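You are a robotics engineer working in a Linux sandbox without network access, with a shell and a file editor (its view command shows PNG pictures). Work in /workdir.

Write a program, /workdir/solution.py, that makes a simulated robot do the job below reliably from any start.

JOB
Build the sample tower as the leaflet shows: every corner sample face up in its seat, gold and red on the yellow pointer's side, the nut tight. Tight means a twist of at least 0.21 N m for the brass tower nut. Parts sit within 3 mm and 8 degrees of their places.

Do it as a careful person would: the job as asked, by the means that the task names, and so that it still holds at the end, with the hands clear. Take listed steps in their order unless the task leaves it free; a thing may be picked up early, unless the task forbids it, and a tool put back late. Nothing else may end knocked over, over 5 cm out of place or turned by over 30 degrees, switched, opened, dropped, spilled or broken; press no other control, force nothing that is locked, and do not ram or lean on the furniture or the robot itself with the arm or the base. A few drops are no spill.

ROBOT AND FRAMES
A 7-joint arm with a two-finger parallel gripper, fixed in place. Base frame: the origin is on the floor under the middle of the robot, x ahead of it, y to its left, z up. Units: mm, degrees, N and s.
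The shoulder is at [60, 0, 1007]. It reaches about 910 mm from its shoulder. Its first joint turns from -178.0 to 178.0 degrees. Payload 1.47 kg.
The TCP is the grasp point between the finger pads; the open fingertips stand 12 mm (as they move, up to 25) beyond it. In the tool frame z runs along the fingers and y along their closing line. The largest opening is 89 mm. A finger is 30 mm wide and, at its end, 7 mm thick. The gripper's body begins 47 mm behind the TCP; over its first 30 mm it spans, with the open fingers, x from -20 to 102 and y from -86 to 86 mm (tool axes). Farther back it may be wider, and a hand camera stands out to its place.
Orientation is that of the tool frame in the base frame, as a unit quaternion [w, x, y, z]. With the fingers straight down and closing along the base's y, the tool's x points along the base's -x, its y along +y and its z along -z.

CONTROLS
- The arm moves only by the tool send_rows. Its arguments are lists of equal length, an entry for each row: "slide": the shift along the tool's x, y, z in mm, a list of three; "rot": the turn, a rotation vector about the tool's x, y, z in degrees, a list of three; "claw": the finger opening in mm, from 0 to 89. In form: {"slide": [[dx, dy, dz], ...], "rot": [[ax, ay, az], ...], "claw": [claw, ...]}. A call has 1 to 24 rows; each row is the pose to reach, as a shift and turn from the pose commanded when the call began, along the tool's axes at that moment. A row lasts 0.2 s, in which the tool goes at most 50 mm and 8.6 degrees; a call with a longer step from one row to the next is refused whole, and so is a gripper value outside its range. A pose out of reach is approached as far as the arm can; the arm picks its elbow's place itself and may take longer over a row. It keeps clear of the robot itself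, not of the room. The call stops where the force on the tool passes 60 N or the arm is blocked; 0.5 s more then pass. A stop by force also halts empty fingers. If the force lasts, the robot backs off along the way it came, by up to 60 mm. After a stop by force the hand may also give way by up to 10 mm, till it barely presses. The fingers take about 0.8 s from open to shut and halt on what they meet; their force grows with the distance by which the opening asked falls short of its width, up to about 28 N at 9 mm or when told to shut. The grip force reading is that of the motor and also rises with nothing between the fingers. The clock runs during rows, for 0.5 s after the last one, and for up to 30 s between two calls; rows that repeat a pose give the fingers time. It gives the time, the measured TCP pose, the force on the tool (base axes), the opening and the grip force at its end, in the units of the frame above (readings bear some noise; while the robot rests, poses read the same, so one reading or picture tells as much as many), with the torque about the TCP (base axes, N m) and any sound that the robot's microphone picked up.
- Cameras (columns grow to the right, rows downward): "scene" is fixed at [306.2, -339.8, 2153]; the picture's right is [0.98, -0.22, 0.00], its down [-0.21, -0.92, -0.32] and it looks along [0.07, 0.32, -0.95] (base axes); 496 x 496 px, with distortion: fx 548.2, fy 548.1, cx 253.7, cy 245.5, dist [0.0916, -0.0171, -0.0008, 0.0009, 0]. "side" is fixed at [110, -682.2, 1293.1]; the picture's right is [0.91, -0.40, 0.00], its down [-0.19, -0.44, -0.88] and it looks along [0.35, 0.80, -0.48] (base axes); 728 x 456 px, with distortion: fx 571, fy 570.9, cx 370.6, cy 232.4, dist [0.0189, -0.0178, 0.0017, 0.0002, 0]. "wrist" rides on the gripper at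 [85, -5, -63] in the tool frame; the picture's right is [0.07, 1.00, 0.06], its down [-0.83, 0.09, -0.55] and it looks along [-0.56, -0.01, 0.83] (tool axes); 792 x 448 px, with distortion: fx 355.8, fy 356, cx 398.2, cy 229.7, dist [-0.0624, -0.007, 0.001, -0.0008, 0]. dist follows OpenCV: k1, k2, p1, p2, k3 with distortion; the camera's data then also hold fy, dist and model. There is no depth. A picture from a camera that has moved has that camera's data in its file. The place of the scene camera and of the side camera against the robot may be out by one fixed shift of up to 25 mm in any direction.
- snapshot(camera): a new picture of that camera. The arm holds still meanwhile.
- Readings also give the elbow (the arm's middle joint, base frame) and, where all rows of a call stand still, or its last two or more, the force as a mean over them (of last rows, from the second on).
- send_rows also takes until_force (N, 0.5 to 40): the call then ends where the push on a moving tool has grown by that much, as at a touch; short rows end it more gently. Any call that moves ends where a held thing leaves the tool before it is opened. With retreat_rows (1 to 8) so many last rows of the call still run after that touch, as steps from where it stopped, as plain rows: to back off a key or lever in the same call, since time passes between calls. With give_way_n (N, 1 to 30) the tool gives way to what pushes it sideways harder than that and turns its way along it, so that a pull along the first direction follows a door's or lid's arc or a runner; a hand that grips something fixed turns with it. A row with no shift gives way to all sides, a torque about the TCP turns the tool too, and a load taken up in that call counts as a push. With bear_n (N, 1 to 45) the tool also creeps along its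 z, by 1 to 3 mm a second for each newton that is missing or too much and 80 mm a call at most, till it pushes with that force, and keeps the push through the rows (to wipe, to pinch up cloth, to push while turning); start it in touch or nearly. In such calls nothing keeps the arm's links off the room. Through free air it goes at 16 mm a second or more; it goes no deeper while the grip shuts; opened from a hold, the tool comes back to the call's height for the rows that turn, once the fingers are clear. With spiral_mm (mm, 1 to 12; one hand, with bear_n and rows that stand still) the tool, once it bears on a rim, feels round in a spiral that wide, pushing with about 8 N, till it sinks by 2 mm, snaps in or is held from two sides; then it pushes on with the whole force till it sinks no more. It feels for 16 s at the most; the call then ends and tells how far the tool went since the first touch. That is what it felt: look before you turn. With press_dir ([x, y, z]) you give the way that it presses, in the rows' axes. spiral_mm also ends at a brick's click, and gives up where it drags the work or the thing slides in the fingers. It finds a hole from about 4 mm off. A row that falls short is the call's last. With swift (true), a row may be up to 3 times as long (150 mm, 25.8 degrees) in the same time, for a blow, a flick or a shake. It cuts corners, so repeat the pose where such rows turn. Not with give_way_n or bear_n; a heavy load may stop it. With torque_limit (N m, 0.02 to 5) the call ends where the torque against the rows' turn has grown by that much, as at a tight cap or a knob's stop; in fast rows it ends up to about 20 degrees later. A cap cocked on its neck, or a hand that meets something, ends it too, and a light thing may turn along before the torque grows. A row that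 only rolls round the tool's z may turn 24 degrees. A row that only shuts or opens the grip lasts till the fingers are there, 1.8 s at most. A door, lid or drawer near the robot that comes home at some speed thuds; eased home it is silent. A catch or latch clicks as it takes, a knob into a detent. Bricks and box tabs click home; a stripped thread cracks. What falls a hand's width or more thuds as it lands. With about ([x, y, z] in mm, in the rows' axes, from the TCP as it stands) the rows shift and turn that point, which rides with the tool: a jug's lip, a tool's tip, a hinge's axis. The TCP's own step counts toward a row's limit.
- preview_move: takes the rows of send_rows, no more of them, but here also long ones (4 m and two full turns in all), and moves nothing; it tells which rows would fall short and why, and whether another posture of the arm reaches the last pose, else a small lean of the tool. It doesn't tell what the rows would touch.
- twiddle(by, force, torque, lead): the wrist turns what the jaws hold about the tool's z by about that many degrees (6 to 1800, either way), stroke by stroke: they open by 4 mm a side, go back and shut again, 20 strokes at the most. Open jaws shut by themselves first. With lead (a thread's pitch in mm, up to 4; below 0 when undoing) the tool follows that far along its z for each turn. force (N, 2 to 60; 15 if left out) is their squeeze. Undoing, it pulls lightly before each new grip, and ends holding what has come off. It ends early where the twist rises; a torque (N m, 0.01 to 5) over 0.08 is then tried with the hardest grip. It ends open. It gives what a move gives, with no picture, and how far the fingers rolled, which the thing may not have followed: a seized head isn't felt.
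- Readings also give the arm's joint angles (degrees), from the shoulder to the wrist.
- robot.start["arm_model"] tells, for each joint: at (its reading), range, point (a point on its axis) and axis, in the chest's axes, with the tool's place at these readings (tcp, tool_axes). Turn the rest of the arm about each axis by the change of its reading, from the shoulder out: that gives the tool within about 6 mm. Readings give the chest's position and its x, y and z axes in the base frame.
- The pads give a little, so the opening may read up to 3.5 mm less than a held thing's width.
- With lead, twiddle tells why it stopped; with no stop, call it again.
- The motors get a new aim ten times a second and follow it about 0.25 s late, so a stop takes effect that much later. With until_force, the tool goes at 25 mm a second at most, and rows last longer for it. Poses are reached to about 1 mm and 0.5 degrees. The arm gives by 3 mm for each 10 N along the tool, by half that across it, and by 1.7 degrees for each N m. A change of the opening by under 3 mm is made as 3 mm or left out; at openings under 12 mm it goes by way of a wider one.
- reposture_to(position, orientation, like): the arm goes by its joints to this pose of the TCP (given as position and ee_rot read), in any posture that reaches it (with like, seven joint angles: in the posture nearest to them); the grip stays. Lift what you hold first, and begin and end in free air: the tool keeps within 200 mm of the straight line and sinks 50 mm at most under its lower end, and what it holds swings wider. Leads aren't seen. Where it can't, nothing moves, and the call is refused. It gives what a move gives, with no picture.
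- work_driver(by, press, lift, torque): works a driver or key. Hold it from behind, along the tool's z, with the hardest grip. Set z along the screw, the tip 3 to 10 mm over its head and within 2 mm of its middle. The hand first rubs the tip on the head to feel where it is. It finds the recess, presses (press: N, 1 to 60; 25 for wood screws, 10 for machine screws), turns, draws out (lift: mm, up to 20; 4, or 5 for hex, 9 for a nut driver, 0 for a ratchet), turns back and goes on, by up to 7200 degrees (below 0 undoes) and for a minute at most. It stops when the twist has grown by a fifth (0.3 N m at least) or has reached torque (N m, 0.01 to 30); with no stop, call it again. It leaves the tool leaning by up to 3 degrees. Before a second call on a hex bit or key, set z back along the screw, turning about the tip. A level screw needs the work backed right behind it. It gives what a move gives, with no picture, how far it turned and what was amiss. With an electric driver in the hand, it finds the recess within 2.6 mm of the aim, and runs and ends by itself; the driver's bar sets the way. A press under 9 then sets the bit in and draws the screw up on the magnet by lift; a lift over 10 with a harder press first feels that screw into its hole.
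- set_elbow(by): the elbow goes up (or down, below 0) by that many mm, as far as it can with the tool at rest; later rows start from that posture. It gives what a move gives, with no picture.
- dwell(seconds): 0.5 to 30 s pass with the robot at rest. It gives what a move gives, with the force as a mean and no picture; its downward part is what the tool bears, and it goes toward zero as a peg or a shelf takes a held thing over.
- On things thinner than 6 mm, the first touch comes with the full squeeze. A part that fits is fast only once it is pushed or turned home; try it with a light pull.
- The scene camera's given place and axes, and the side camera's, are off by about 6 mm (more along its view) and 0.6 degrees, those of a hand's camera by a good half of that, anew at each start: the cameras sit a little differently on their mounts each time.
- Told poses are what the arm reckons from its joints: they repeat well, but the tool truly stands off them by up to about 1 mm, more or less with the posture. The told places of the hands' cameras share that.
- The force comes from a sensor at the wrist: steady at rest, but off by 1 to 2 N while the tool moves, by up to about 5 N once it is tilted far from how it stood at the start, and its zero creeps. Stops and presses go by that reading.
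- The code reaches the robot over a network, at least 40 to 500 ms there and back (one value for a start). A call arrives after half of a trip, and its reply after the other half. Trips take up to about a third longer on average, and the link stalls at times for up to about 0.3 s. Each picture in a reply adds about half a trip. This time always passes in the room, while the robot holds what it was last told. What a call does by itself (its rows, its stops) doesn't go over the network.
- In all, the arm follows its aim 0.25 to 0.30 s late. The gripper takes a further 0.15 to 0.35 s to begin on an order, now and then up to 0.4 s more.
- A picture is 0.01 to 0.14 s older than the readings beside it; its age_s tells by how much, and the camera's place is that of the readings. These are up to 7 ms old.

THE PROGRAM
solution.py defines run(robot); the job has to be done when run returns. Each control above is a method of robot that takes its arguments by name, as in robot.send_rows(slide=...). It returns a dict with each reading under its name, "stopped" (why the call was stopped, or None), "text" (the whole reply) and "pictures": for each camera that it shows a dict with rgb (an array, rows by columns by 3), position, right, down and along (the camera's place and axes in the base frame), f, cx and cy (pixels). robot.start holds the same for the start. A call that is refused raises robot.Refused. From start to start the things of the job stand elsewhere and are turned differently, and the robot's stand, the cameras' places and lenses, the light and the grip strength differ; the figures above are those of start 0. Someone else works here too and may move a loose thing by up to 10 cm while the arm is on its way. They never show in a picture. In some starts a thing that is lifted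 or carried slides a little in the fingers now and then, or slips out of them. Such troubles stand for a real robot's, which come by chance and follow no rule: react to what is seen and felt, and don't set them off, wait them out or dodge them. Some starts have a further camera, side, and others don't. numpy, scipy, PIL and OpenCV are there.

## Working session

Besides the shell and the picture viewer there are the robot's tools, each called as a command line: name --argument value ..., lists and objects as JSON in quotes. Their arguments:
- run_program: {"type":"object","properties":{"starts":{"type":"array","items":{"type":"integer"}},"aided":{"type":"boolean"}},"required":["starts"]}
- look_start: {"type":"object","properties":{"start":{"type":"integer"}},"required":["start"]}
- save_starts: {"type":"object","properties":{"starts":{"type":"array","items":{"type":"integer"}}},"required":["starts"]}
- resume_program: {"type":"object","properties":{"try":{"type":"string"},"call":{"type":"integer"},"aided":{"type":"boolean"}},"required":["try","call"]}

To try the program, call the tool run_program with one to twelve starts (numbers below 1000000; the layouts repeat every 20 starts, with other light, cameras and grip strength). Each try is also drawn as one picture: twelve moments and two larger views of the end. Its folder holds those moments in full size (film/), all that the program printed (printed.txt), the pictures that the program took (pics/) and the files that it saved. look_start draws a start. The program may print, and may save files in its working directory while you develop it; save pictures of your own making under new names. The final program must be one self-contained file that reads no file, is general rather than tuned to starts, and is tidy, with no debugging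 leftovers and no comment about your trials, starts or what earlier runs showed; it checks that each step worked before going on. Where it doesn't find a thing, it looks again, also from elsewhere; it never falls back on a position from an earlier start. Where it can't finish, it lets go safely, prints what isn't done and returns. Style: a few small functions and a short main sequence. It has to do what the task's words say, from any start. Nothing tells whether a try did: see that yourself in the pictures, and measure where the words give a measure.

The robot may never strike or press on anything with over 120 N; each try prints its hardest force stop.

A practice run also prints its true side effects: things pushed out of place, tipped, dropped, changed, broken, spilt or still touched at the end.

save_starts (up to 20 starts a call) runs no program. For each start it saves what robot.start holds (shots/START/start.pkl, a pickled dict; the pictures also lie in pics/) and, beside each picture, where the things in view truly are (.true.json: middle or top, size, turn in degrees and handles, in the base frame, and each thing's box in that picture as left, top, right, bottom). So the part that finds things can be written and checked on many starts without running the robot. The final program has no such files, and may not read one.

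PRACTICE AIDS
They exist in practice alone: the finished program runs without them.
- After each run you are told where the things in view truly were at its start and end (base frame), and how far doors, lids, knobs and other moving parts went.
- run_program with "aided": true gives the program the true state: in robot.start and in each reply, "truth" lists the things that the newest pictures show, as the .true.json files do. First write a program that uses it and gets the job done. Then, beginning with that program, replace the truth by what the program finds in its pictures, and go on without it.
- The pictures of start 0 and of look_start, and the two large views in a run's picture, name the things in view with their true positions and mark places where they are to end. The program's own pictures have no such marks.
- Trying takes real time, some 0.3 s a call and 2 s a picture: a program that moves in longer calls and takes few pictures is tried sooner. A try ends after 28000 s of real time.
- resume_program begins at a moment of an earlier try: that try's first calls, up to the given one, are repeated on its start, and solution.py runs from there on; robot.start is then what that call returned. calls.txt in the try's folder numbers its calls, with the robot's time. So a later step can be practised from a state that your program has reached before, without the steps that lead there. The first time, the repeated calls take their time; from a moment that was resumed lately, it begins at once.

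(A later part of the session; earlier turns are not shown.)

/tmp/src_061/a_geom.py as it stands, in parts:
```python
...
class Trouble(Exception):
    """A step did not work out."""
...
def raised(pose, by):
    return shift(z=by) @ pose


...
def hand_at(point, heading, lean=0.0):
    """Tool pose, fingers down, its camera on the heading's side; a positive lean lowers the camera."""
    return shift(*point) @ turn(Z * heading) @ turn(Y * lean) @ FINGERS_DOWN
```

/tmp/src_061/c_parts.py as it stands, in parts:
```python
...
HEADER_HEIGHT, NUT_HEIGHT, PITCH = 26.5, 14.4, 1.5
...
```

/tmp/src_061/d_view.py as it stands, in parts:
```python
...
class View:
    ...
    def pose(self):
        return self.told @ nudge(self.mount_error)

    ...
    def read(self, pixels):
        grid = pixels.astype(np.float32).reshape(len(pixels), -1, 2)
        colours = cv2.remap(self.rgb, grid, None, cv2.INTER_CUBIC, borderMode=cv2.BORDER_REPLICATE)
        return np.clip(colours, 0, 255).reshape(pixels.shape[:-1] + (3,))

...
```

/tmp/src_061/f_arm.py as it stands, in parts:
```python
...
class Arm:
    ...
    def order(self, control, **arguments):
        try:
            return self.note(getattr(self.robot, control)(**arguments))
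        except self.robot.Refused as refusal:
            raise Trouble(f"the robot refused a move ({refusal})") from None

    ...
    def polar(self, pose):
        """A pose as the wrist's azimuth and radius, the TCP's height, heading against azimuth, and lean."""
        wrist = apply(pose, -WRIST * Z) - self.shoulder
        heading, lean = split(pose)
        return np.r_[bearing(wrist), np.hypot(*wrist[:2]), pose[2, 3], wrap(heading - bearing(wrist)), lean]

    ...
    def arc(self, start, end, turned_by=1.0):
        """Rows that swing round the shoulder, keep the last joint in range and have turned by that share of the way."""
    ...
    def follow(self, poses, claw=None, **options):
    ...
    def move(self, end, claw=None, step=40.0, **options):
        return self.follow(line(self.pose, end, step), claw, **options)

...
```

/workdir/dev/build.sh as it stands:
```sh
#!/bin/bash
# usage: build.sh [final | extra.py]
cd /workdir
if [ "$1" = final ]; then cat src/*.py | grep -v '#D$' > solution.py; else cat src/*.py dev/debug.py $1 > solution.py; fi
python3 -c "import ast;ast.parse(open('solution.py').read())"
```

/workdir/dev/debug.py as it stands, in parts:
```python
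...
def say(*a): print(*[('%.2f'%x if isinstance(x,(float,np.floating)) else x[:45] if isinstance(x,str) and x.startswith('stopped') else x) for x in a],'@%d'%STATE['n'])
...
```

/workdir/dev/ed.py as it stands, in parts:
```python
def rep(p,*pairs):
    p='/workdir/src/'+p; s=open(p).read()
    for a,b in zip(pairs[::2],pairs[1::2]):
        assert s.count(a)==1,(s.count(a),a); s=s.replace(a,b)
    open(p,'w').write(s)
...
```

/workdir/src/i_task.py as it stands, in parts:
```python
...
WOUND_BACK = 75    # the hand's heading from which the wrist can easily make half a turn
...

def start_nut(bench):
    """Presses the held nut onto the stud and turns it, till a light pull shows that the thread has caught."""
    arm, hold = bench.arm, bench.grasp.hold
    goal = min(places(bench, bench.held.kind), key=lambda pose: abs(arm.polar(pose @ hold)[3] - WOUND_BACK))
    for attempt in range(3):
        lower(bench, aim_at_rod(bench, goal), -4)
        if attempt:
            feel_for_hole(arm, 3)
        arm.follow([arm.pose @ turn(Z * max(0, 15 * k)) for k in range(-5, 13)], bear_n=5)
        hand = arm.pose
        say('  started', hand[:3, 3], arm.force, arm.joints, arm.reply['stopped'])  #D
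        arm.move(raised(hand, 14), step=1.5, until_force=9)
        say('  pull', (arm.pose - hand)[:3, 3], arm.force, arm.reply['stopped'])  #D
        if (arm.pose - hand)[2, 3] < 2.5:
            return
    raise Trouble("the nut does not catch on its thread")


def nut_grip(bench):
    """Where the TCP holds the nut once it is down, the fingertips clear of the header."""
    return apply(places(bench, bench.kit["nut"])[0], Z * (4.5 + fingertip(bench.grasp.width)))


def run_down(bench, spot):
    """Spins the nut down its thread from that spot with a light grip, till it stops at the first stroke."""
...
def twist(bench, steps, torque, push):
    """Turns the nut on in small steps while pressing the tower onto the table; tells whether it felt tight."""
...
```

resume_program --try "061_start1301" --call 565

```text
start 1301: the program ran to its end; ended at 1316 s after 58 calls; force stops 0; side effects: none; picture: runs/062_start1301/film.png
truly, at the start (base frame, mm): tower foot middle [418.0, 158.0, 838.0], turned -63.0 degrees; black sleeve middle [198.0, 588.0, 759.0], turned -118.0 degrees; large tier middle [434.0, 528.0, 759.0], turned 85.0 degrees; large gold corner sample middle [388.0, -37.0, 757.0], turned 152.0 degrees; large red corner sample middle [581.0, 34.0, 757.0], turned 1.0 degrees; large blue corner sample middle [487.0, 17.0, 757.0], turned -56.0 degrees; large white corner sample middle [303.0, -8.0, 757.0], turned 146.0 degrees; black sleeve middle [208.0, 524.0, 759.0], turned 36.0 degrees; medium tier middle [267.0, 357.0, 759.0], turned 98.0 degrees; medium gold corner sample middle [357.0, -131.0, 756.0], turned -39.0 degrees; medium red corner sample middle [557.0, -78.0, 756.0], turned 8.0 degrees; medium blue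 corner sample middle [501.0, -139.0, 756.0], turned -51.0 degrees; medium white corner sample middle [427.0, -123.0, 756.0], turned -39.0 degrees; black sleeve middle [205.0, 466.0, 759.0], turned 122.0 degrees; small tier middle [434.0, 353.0, 759.0], turned 155.0 degrees; small gold corner sample middle [451.0, -202.0, 756.0], turned -71.0 degrees
truly, at the end (base frame, mm): tower foot middle [418.0, 158.0, 838.0], turned -63.0 degrees; black sleeve middle [430.0, 165.0, 769.0], turned -166.0 degrees; large tier middle [431.0, 165.0, 793.0], turned 27.0 degrees; large gold corner sample middle [370.0, 185.0, 795.0], turned -62.0 degrees; large red corner sample middle [411.0, 104.0, 796.0], turned 27.0 degrees; large blue corner sample middle [492.0, 145.0, 796.0], turned 118.0 degrees; large white corner sample middle [450.0, 226.0, 796.0], turned -154.0 degrees; black sleeve middle [430.0, 165.0, 864.0], turned -12.0 degrees; medium tier middle [431.0, 165.0, 840.0], turned 27.0 degrees; medium gold corner sample middle [381.0, 180.0, 842.0], turned -63.0 degrees; medium red corner sample middle [415.0, 115.0, 843.0], turned 27.0 degrees; medium blue corner sample middle [480.0, 149.0, 843.0], turned 118.0 degrees; medium white corner sample middle [446.0, 214.0, 843.0], turned -153.0 degrees; black sleeve middle [430.0, 165.0, 816.0], turned 76.0 degrees; small tier middle [431.0, 165.0, 888.0], turned 118.0 degrees; small gold corner sample middle [392.0, 177.0, 890.0], turned -62.0 degrees
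The end 21 True
wall 289 cpu 4
```

```bash
cd /workdir && cut -c1-220 runs/062_start1301/trace.txt | tail -24; grep -n "def run_down" -A20 src/i_task.py | cut -c1-140
```

```text
  tower [ 0.3 -0.8 -0.4  0.   0.   1. ] 0.81 0.80 #1 @9
 inspect [299.9 472.7 756.7] 1 / 1 #3 @14
nut at [300.  472.7 749.4] tilt 0.00 0.88 @14
  plan 0.04 30.86 inf @14
  pre [ 0.3  0.3 -0.   0.   0.   0. ] 0.80 room 30.00 #4 @17
  down None [-0.7 -0.6 -0.   0.2 -0.3 -0.1] [ 58.  27.   5. 114.  -3.  39.  21.] @18
  route [  0   0   0   0   0   0   0   0 182 182 182 182 182 182 182 182] 0.00 5 @20
  inhand [ 0.  -0.4 -0.4  0.  -0.1  0. ] 0.91 31.30 #5 @22
  rod [ 0.1 -0.1 -0.1] 0.73 #6 @22
  lower False [-0.5  0.5 -0.3 -0.2  0.2  0. ] [-0.1 -1.  -0.6] @23
  lower True [-0.3  0.3  8.9 -0.  -0.1  0. ] [-0.1 -0.8  0.1] @24
  started [431.  164.3 963. ] [-2.4 -5.7  5.5] [  7.  -12.3  16.  130.2   3.7  61.6  96.2] None @25
  pull [-0.3 -0.1  0. ] [ 0.6 -3.7  0.3] stopped in row 7: the force on the tool chang @26
  twiddle 1140.00 None [430.9 165.2 959.2] 963.00 956.40 [ 0.3 -0.6  0.3] [ -2. -13.  25. 130.   6.  62. 160.] @30
  twiddle 704.00 the twist at the wrist rose to the torque asked for [430.2 165.6 956.6] 958.25 956.40 [ 0.2 -1.3 -0.2] [ 10. -11.  14. 130.   2.  61.  30.] @34
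  twiddle 1.00 the twist at the wrist rose to the torque asked for [430.5 163.6 956.6] 957.04 956.40 [ 0.1 -1.3  0.6] [ 20. -12.   4. 131.   1.  60. -76.] @37
  turned [ 0.5  0.7 -0.3  0.   0.  -0.1] 0.59 @39
  tighten 0.30 4.62 stopped in row 7: the torque grew by the amou [ 0.1  0.3  0.1 -0.1 -0.2  2.8] [ 0.1 -0.9  0.3] -0.06 31.30 @43
  turned [-1.1  0.4  0.2  0.   0.  -1.1] 0.60 @46
  tighten 0.33 5.74 stopped in row 7: the torque grew by the amou [ 0.8 -0.7 -1.   0.2  0.   2.8] [-0.2 -1.7  0.2] -0.07 31.30 @50
  turned [ 0.4 -0.3 -0.3  0.   0.  -0. ] 0.62 @53
  tower [-0.1 -0.8  0.2  0.   0.   0.5] 0.73 0.79 #8 @57
  CHECK [ 0.3  0.2  0.7  0.3  1.  -0. ] 0.82 0.50 #9 @57
The end 21 True
290:def run_down(bench, spot):
291-    """Spins the nut down its thread from that spot with a light grip, till it stops at the first stroke."""
292-    arm, bottom, (x, y, height) = bench.arm, nut_grip(bench)[2], spot
293-    for _ in range(7):
294-        arm.follow([arm.pose] * 4, 45)
295-        arm.follow(arm.arc(arm.pose, hand_at((x, y, height), arm.polar(arm.pose)[0] + WOUND_BACK)))
296-        lead = np.clip((height - bottom) / 3, 0.1, PITCH)    # a call makes about three turns
297-        reply = arm.order("twiddle", by=1800, force=8, torque=0.07, lead=float(lead))
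298-        say('  twiddle', reply.get('fingers rolled'), reply['stopped'], arm.pose[:3, 3], height, bottom, arm.force, arm.joints.round()) 
299-        if arm.opening < 20:
300-            break
301-        if reply["stopped"] and abs(reply["fingers rolled"]) < 60:
302-            arm.move(raised(arm.pose, 15), 45)
303-            return
304-        height -= lead * abs(reply["fingers rolled"]) / 360
305-    raise Trouble("the nut does not run down")
306-
307-
308-def twist(bench, steps, torque, push):
309-    """Turns the nut on in small steps while pressing the tower onto the table; tells whether it felt tight."""
310-    arm = bench.arm
```

```bash
cd /workdir && python3 - <<'E'
s=open('src/i_task.py').read()
a=s.index('def run_down(bench'); b=s.index('def twist(')
s=s[:a]+'''def run_down(bench, spot):
    """Spins the nut down its thread from that spot with a light grip, till it stops early in a stroke."""
    arm, bottom, (x, y, height) = bench.arm, nut_grip(bench)[2], spot
    for _ in range(20):
        if arm.opening < 40:
            arm.follow([arm.pose] * 4, 45)
        arm.follow(arm.arc(arm.pose, hand_at((x, y, height), arm.polar(arm.pose)[0] + WOUND_BACK)), 45)
        reply = arm.order("twiddle", by=200, force=8, torque=0.07, lead=PITCH)
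        say('  twiddle', reply.get('fingers rolled'), reply['stopped'], arm.pose[:3, 3], height, bottom, arm.force, arm.joints.round(), reply['t'], arm.opening)  #D
        if arm.opening < 20:
            break
        if reply["stopped"] and abs(reply["fingers rolled"]) < 60:
            arm.move(raised(arm.pose, 15))
            return
        height = max(bottom + 1, height - PITCH * abs(reply["fingers rolled"]) / 360)
    raise Trouble("the nut does not run down")


'''+s[b:]
open('src/i_task.py','w').write(s)
E
dev/build.sh dev/extra.py
```

```text
(no output)
```

resume_program --try "061_start1301" --call 565

```text
start 1301: the program ran to its end; ended at 1336 s after 78 calls; force stops 0; side effects: none; picture: runs/063_start1301/film.png
truly, at the start (base frame, mm): tower foot middle [418.0, 158.0, 838.0], turned -63.0 degrees; black sleeve middle [198.0, 588.0, 759.0], turned -118.0 degrees; large tier middle [434.0, 528.0, 759.0], turned 85.0 degrees; large gold corner sample middle [388.0, -37.0, 757.0], turned 152.0 degrees; large red corner sample middle [581.0, 34.0, 757.0], turned 1.0 degrees; large blue corner sample middle [487.0, 17.0, 757.0], turned -56.0 degrees; large white corner sample middle [303.0, -8.0, 757.0], turned 146.0 degrees; black sleeve middle [208.0, 524.0, 759.0], turned 36.0 degrees; medium tier middle [267.0, 357.0, 759.0], turned 98.0 degrees; medium gold corner sample middle [357.0, -131.0, 756.0], turned -39.0 degrees; medium red corner sample middle [557.0, -78.0, 756.0], turned 8.0 degrees; medium blue corner sample middle [501.0, -139.0, 756.0], turned -51.0 degrees; medium white corner sample middle [427.0, -123.0, 756.0], turned -39.0 degrees; black sleeve middle [205.0, 466.0, 759.0], turned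 122.0 degrees; small tier middle [434.0, 353.0, 759.0], turned 155.0 degrees; small gold corner sample middle [451.0, -202.0, 756.0], turned -71.0 degrees
truly, at the end (base frame, mm): tower foot middle [418.0, 158.0, 838.0], turned -63.0 degrees; large tier middle [431.0, 165.0, 793.0], turned 27.0 degrees; large gold corner sample middle [370.0, 185.0, 796.0], turned -62.0 degrees; large red corner sample middle [412.0, 104.0, 796.0], turned 27.0 degrees; large blue corner sample middle [492.0, 146.0, 796.0], turned 118.0 degrees; large white corner sample middle [450.0, 226.0, 796.0], turned -153.0 degrees; black sleeve middle [430.0, 165.0, 864.0], turned -13.0 degrees; medium tier middle [430.0, 165.0, 840.0], turned 28.0 degrees; medium gold corner sample middle [381.0, 180.0, 843.0], turned -62.0 degrees; medium red corner sample middle [415.0, 116.0, 843.0], turned 28.0 degrees; medium blue corner sample middle [479.0, 150.0, 843.0], turned 118.0 degrees; medium white corner sample middle [447.0, 214.0, 843.0], turned -152.0 degrees; black sleeve middle [430.0, 165.0, 816.0], turned 77.0 degrees; small tier middle [431.0, 165.0, 888.0], turned 118.0 degrees; small gold corner sample middle [392.0, 177.0, 890.0], turned -62.0 degrees; small red corner sample middle [419.0, 126.0, 890.0], turned 28.0 degrees
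The end 21 True
wall 335 cpu 5
```

```bash
cd /workdir && d=$(ls -d runs/*_start1301 | tail -1); echo $d; sed 's/the twist at the wrist rose to the torque asked for/STOP/' $d/trace.txt | cut -c1-200 | tail -28
```

```text
runs/063_start1301
  plan 0.04 30.86 inf @14
  pre [ 0.   0.1 -0.1  0.  -0.  -0. ] 0.78 room 30.00 #4 @17
  down None [-0.  -0.2  0.4  0.2 -0.1  0.1] [ 56.  28.   7. 114.  -6.  39. -82.] @18
  route [  0   0   0   0  60 181 181 181 181 181 181] 0.00 5 @20
  inhand [ 0.1 -0.5  0.8  0.   0.   0. ] 0.90 31.30 #5 @22
  rod [ 0.3 -0.4  0. ] 0.69 #6 @22
  lower False [-0.5 -0.2  0.2  0.1  0.3 -0.1] [ 0.3 -0.5 -0.6] @23
  lower True [-0.5 -0.2  9.6 -0.1  0.  -0.1] [ 0.1 -0.9  0.9] @24
  started [430.7 164.9 962.3] [-0.2 -2.8  4.4] [ 16.1 -12.1   7.6 130.7   1.5  61.   97.7] None @25
  pull [-0.1  0.1  0. ] [ 1.3 -0.8  0.7] stopped in row 7: the force on the tool chang @26
  twiddle 200.00 None [430.9 166.1 961.5] 962.30 956.27 [ 0.3 -0.8  0.4] [  6. -12.  17. 130.   4.  61. 122.] 1152.00 47.30 @30
  twiddle 200.00 None [430.7 165.  961.1] 961.47 956.27 [-0.2 -0.9  0.4] [  5. -12.  18. 130.   5.  62. 121.] 1168.00 48.10 @33
  twiddle 200.00 None [430.6 165.3 959.6] 960.63 956.27 [-0.3 -0.4  0.4] [  4. -12.  19. 130.   4.  61. 122.] 1184.70 47.30 @36
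  twiddle 200.00 None [430.6 165.5 959.5] 959.80 956.27 [ 0.2 -0.9  0.7] [  3. -12.  20. 131.   5.  61. 121.] 1200.60 48.10 @39
  twiddle 200.00 None [430.9 165.8 957.2] 958.97 956.27 [-0.1 -1.1  0.3] [  2. -12.  21. 130.   5.  61. 121.] 1216.60 47.30 @42
  twiddle 200.00 None [430.7 165.1 957.5] 958.13 956.27 [-0.1 -1.3  0.8] [  2. -12.  21. 131.   5.  61. 121.] 1232.90 47.60 @45
  twiddle 200.00 None [430.6 164.8 956.5] 957.30 956.27 [-0.1 -1.1  0.3] [  1. -12.  22. 131.   5.  60. 121.] 1249.00 47.60 @48
  twiddle 200.00 None [430.7 165.3 956.9] 957.27 956.27 [-0.1 -1.   0.5] [  1. -12.  22. 131.   5.  60. 121.] 1265.20 47.30 @51
  twiddle 200.00 None [431.  165.6 956.7] 957.27 956.27 [ 0.4 -1.3  0.4] [  1. -12.  22. 131.   5.  61. 121.] 1281.50 48.10 @54
  twiddle 37.00 STOP [430.5 165.5 957.7] 957.27 956.27 [ 0.2 -1.3  0.3] [ 19. -11.   4. 131.   1.  61. -74.] 1302.70 47.30 @57
  turned [-0.1  0.3  0.2  0.   0.  -0.3] 0.70 @59
  tighten 0.30 4.80 None [ 0.   0.7 -0.6  0.1  0.1 19.2] [-2.3 -1.7  5.7] 0.26 31.60 @63
  turned [ 0.   0.1 -0.2  0.   0.  -0.1] 0.73 @66
  tighten 0.33 4.89 stopped in row 8: the torque grew by the amou [-0.2  0.5 -0.5 -0.3 -0.1  4.9] [ 1.8 -0.5  0.7] -0.20 31.30 @70
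  turned [-0.1 -0.  -0.1  0.   0.  -0.3] 0.74 @73
  tower [ 0.1 -0.3 -0.2  0.   0.   0.3] 0.71 0.75 #8 @77
  CHECK [ 0.5  0.5  0.6  0.2  1.  -0. ] 0.84 0.50 #9 @77
The end 21 True
```

```bash
cd /workdir && python3 - <<'E'
import sys; sys.path.insert(0,'dev')
from ed import *
rep('i_task.py','''        if arm.opening < 40:
            arm.follow([arm.pose] * 4, 45)
''','','''    start_nut(bench)
    bench.held, felt''','''    start_nut(bench)
    arm.follow([arm.pose] * 4, 45)
    bench.held, felt''')
E
grep -n "large blue" runs/061_start1303/trace.txt | head; awk '/^large blue/ && !s {s=1} s && n++<42' runs/061_start1303/trace.txt | cut -c1-190
```

```text
45:large blue sample at [ 526.2 -124.1  754.1] tilt 0.00 0.91 @135
50:! slid large blue sample [-0.3  0.5 -2.8 -0.5 -0.1  0.5] 0.78 67.70 #49 @147
53:! slid large blue sample [-0.5  0.7 -3.1 -0.1 -0.3  0.6] 0.77 67.70 #51 @149
59:! second look large blue sample @157
66:large blue sample at [490.1 127.9 791.9] tilt 0.00 0.84 @178
71:! slid large blue sample [ 0.1 -0.   0.1  0.5  3.2 -0.2] 0.78 67.70 #66 @187
74:! slid large blue sample [-0.4  0.8 -1.2 -0.6  3.7 -0.1] 0.83 67.70 #68 @189
large blue sample at [ 526.2 -124.1  754.1] tilt 0.00 0.91 @135
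  plan 0.38 67.50 inf @135
  pre [ 0.3  0.1 -0.   0.   0.   0.1] 0.91 room 17.64 #48 @138
  down None [-0.5 -0.7  0.6 -0.1 -0.   0.4] [-34.  19.  16. 129. -10.  33. -47.] @139
  route [  0   0 165 165 165 165 165 165 165 165 165 165 165 165 165] 0.00 5 @141
! slid large blue sample [-0.3  0.5 -2.8 -0.5 -0.1  0.5] 0.78 67.70 #49 @147
  tier [-0.1 -0.1  0.1 -0.3 -0.1 -0.1] 0.89 #50 @147
  lower False [ 0.3 -0.1  9.  -0.2  0.4  0.3] [ 0.3  0.2 -0.2] @148
! slid large blue sample [-0.5  0.7 -3.1 -0.1 -0.3  0.6] 0.77 67.70 #51 @149
  tier [-0.1 -0.1  0.2 -0.2 -0.1 -0.1] 0.87 #52 @149
  lower False [ 0.1 -1.   0.2 -0.1 -0.  -0.1] [ 0.5 -0.2  1.2] @150
  tower [-0.1 -0.3 -0.1  0.   0.   0.1] 0.86 0.76 #54 @157
  tier on foot [-0.1 -0.  39.  -1.3 -1.  90. ] colour 0.65 0.76 @157
  CHECK [-1.1 -2.2  2.7  3.6  0.2 -0. ] 0.90 0.50 #55 @157
! second look large blue sample @157
  tower [0.2 0.1 0.1 0.  0.  0. ] 0.79 0.84 0.75 0.81 #59 @166
  tier on foot [-0.   0.  39.  -1.5 -0.9 90. ] colour 0.81 0.74 0.62 0.66 @166
  CHECK [-0.8 -2.2  3.3  4.1 -0.7 -0.5] 0.89 0.50 #60 @166
! not in place @166
 inspect [490.2 127.6 799.6] 17 / 17 #62 @172
 inspect [490.3 127.6 800. ] 17 / 17 #64 @178
large blue sample at [490.1 127.9 791.9] tilt 0.00 0.84 @178
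  plan 0.41 67.50 inf @178
  pre [-0.1  0.1 -0.4 -0.   0.   1. ] 0.80 room 6.39 #65 @181
  down None [-0.   0.  -0.8 -0.2 -0.2  0.1] [ 10.   7.   9. 136.  -2.  37.  45.] @182
  route [0 0] 131.81 5 @184
! slid large blue sample [ 0.1 -0.   0.1  0.5  3.2 -0.2] 0.78 67.70 #66 @187
  tier [-0.9 -0.1  1.3 -0.5 -0.1  0.3] 0.92 #67 @187
  lower False [ 0.6 -0.1  8.6  0.   0.2  0.1] [ 0.3  0.1 -0.2] @188
! slid large blue sample [-0.4  0.8 -1.2 -0.6  3.7 -0.1] 0.83 67.70 #68 @189
  tier [-0.8 -0.3  1.2 -0.5 -0.1  0.3] 0.88 #69 @189
  lower False [-0.  -0.2  0.5 -0.3 -0.5  0.3] [0.1 0.8 0.6] @190
  unload [-0.1 -0.3  1. ] [-0.2 -0.   0.4 -0.2 -0.5  0.3] [0.2 1.2 0.6] @191
  tower [-0.1  0.  -0.1  0.   0.   1.9] 0.77 0.88 #71 @199
  tier on foot [-0.2  0.  39.  -1.  -0.6 90. ] colour 0.62 0.88 @199
  CHECK [ 0.5 -0.3  0.   0.7 -0.9  0.5] 0.93 0.50 #72 @199
 inspect [ 639.5 -169.1  759.2] 16 / 16 #74 @204
large red sample at [ 638.4 -168.9  751.3] tilt 8.58 0.89 @204
  plan 1.06 67.50 inf @204
  pre [-0.1 -0.2 -0.4 -0.  -0.  -0.1] 0.91 room 30.00 #75 @207
  down None [ 0.1 -0.4  0.1 -0.1 -0.1 -0.3] [ -6.  43. -15.  86.  11.  60. -52.] @208
  route [  0   0   0   0   0   0   0   0   0   0   0   0   0 165 165 165 165 165 165 165 165] 0.00 5 @210
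```

```bash
cd /workdir && dev/build.sh final && python3 dev/lint.py; wc -l solution.py; dev/build.sh && rm -rf /tmp/src_064 && cp -r src /tmp/src_064
```

```text
undefined ['np']
1869 lines; >140: [] >120: 0
1868 solution.py
```

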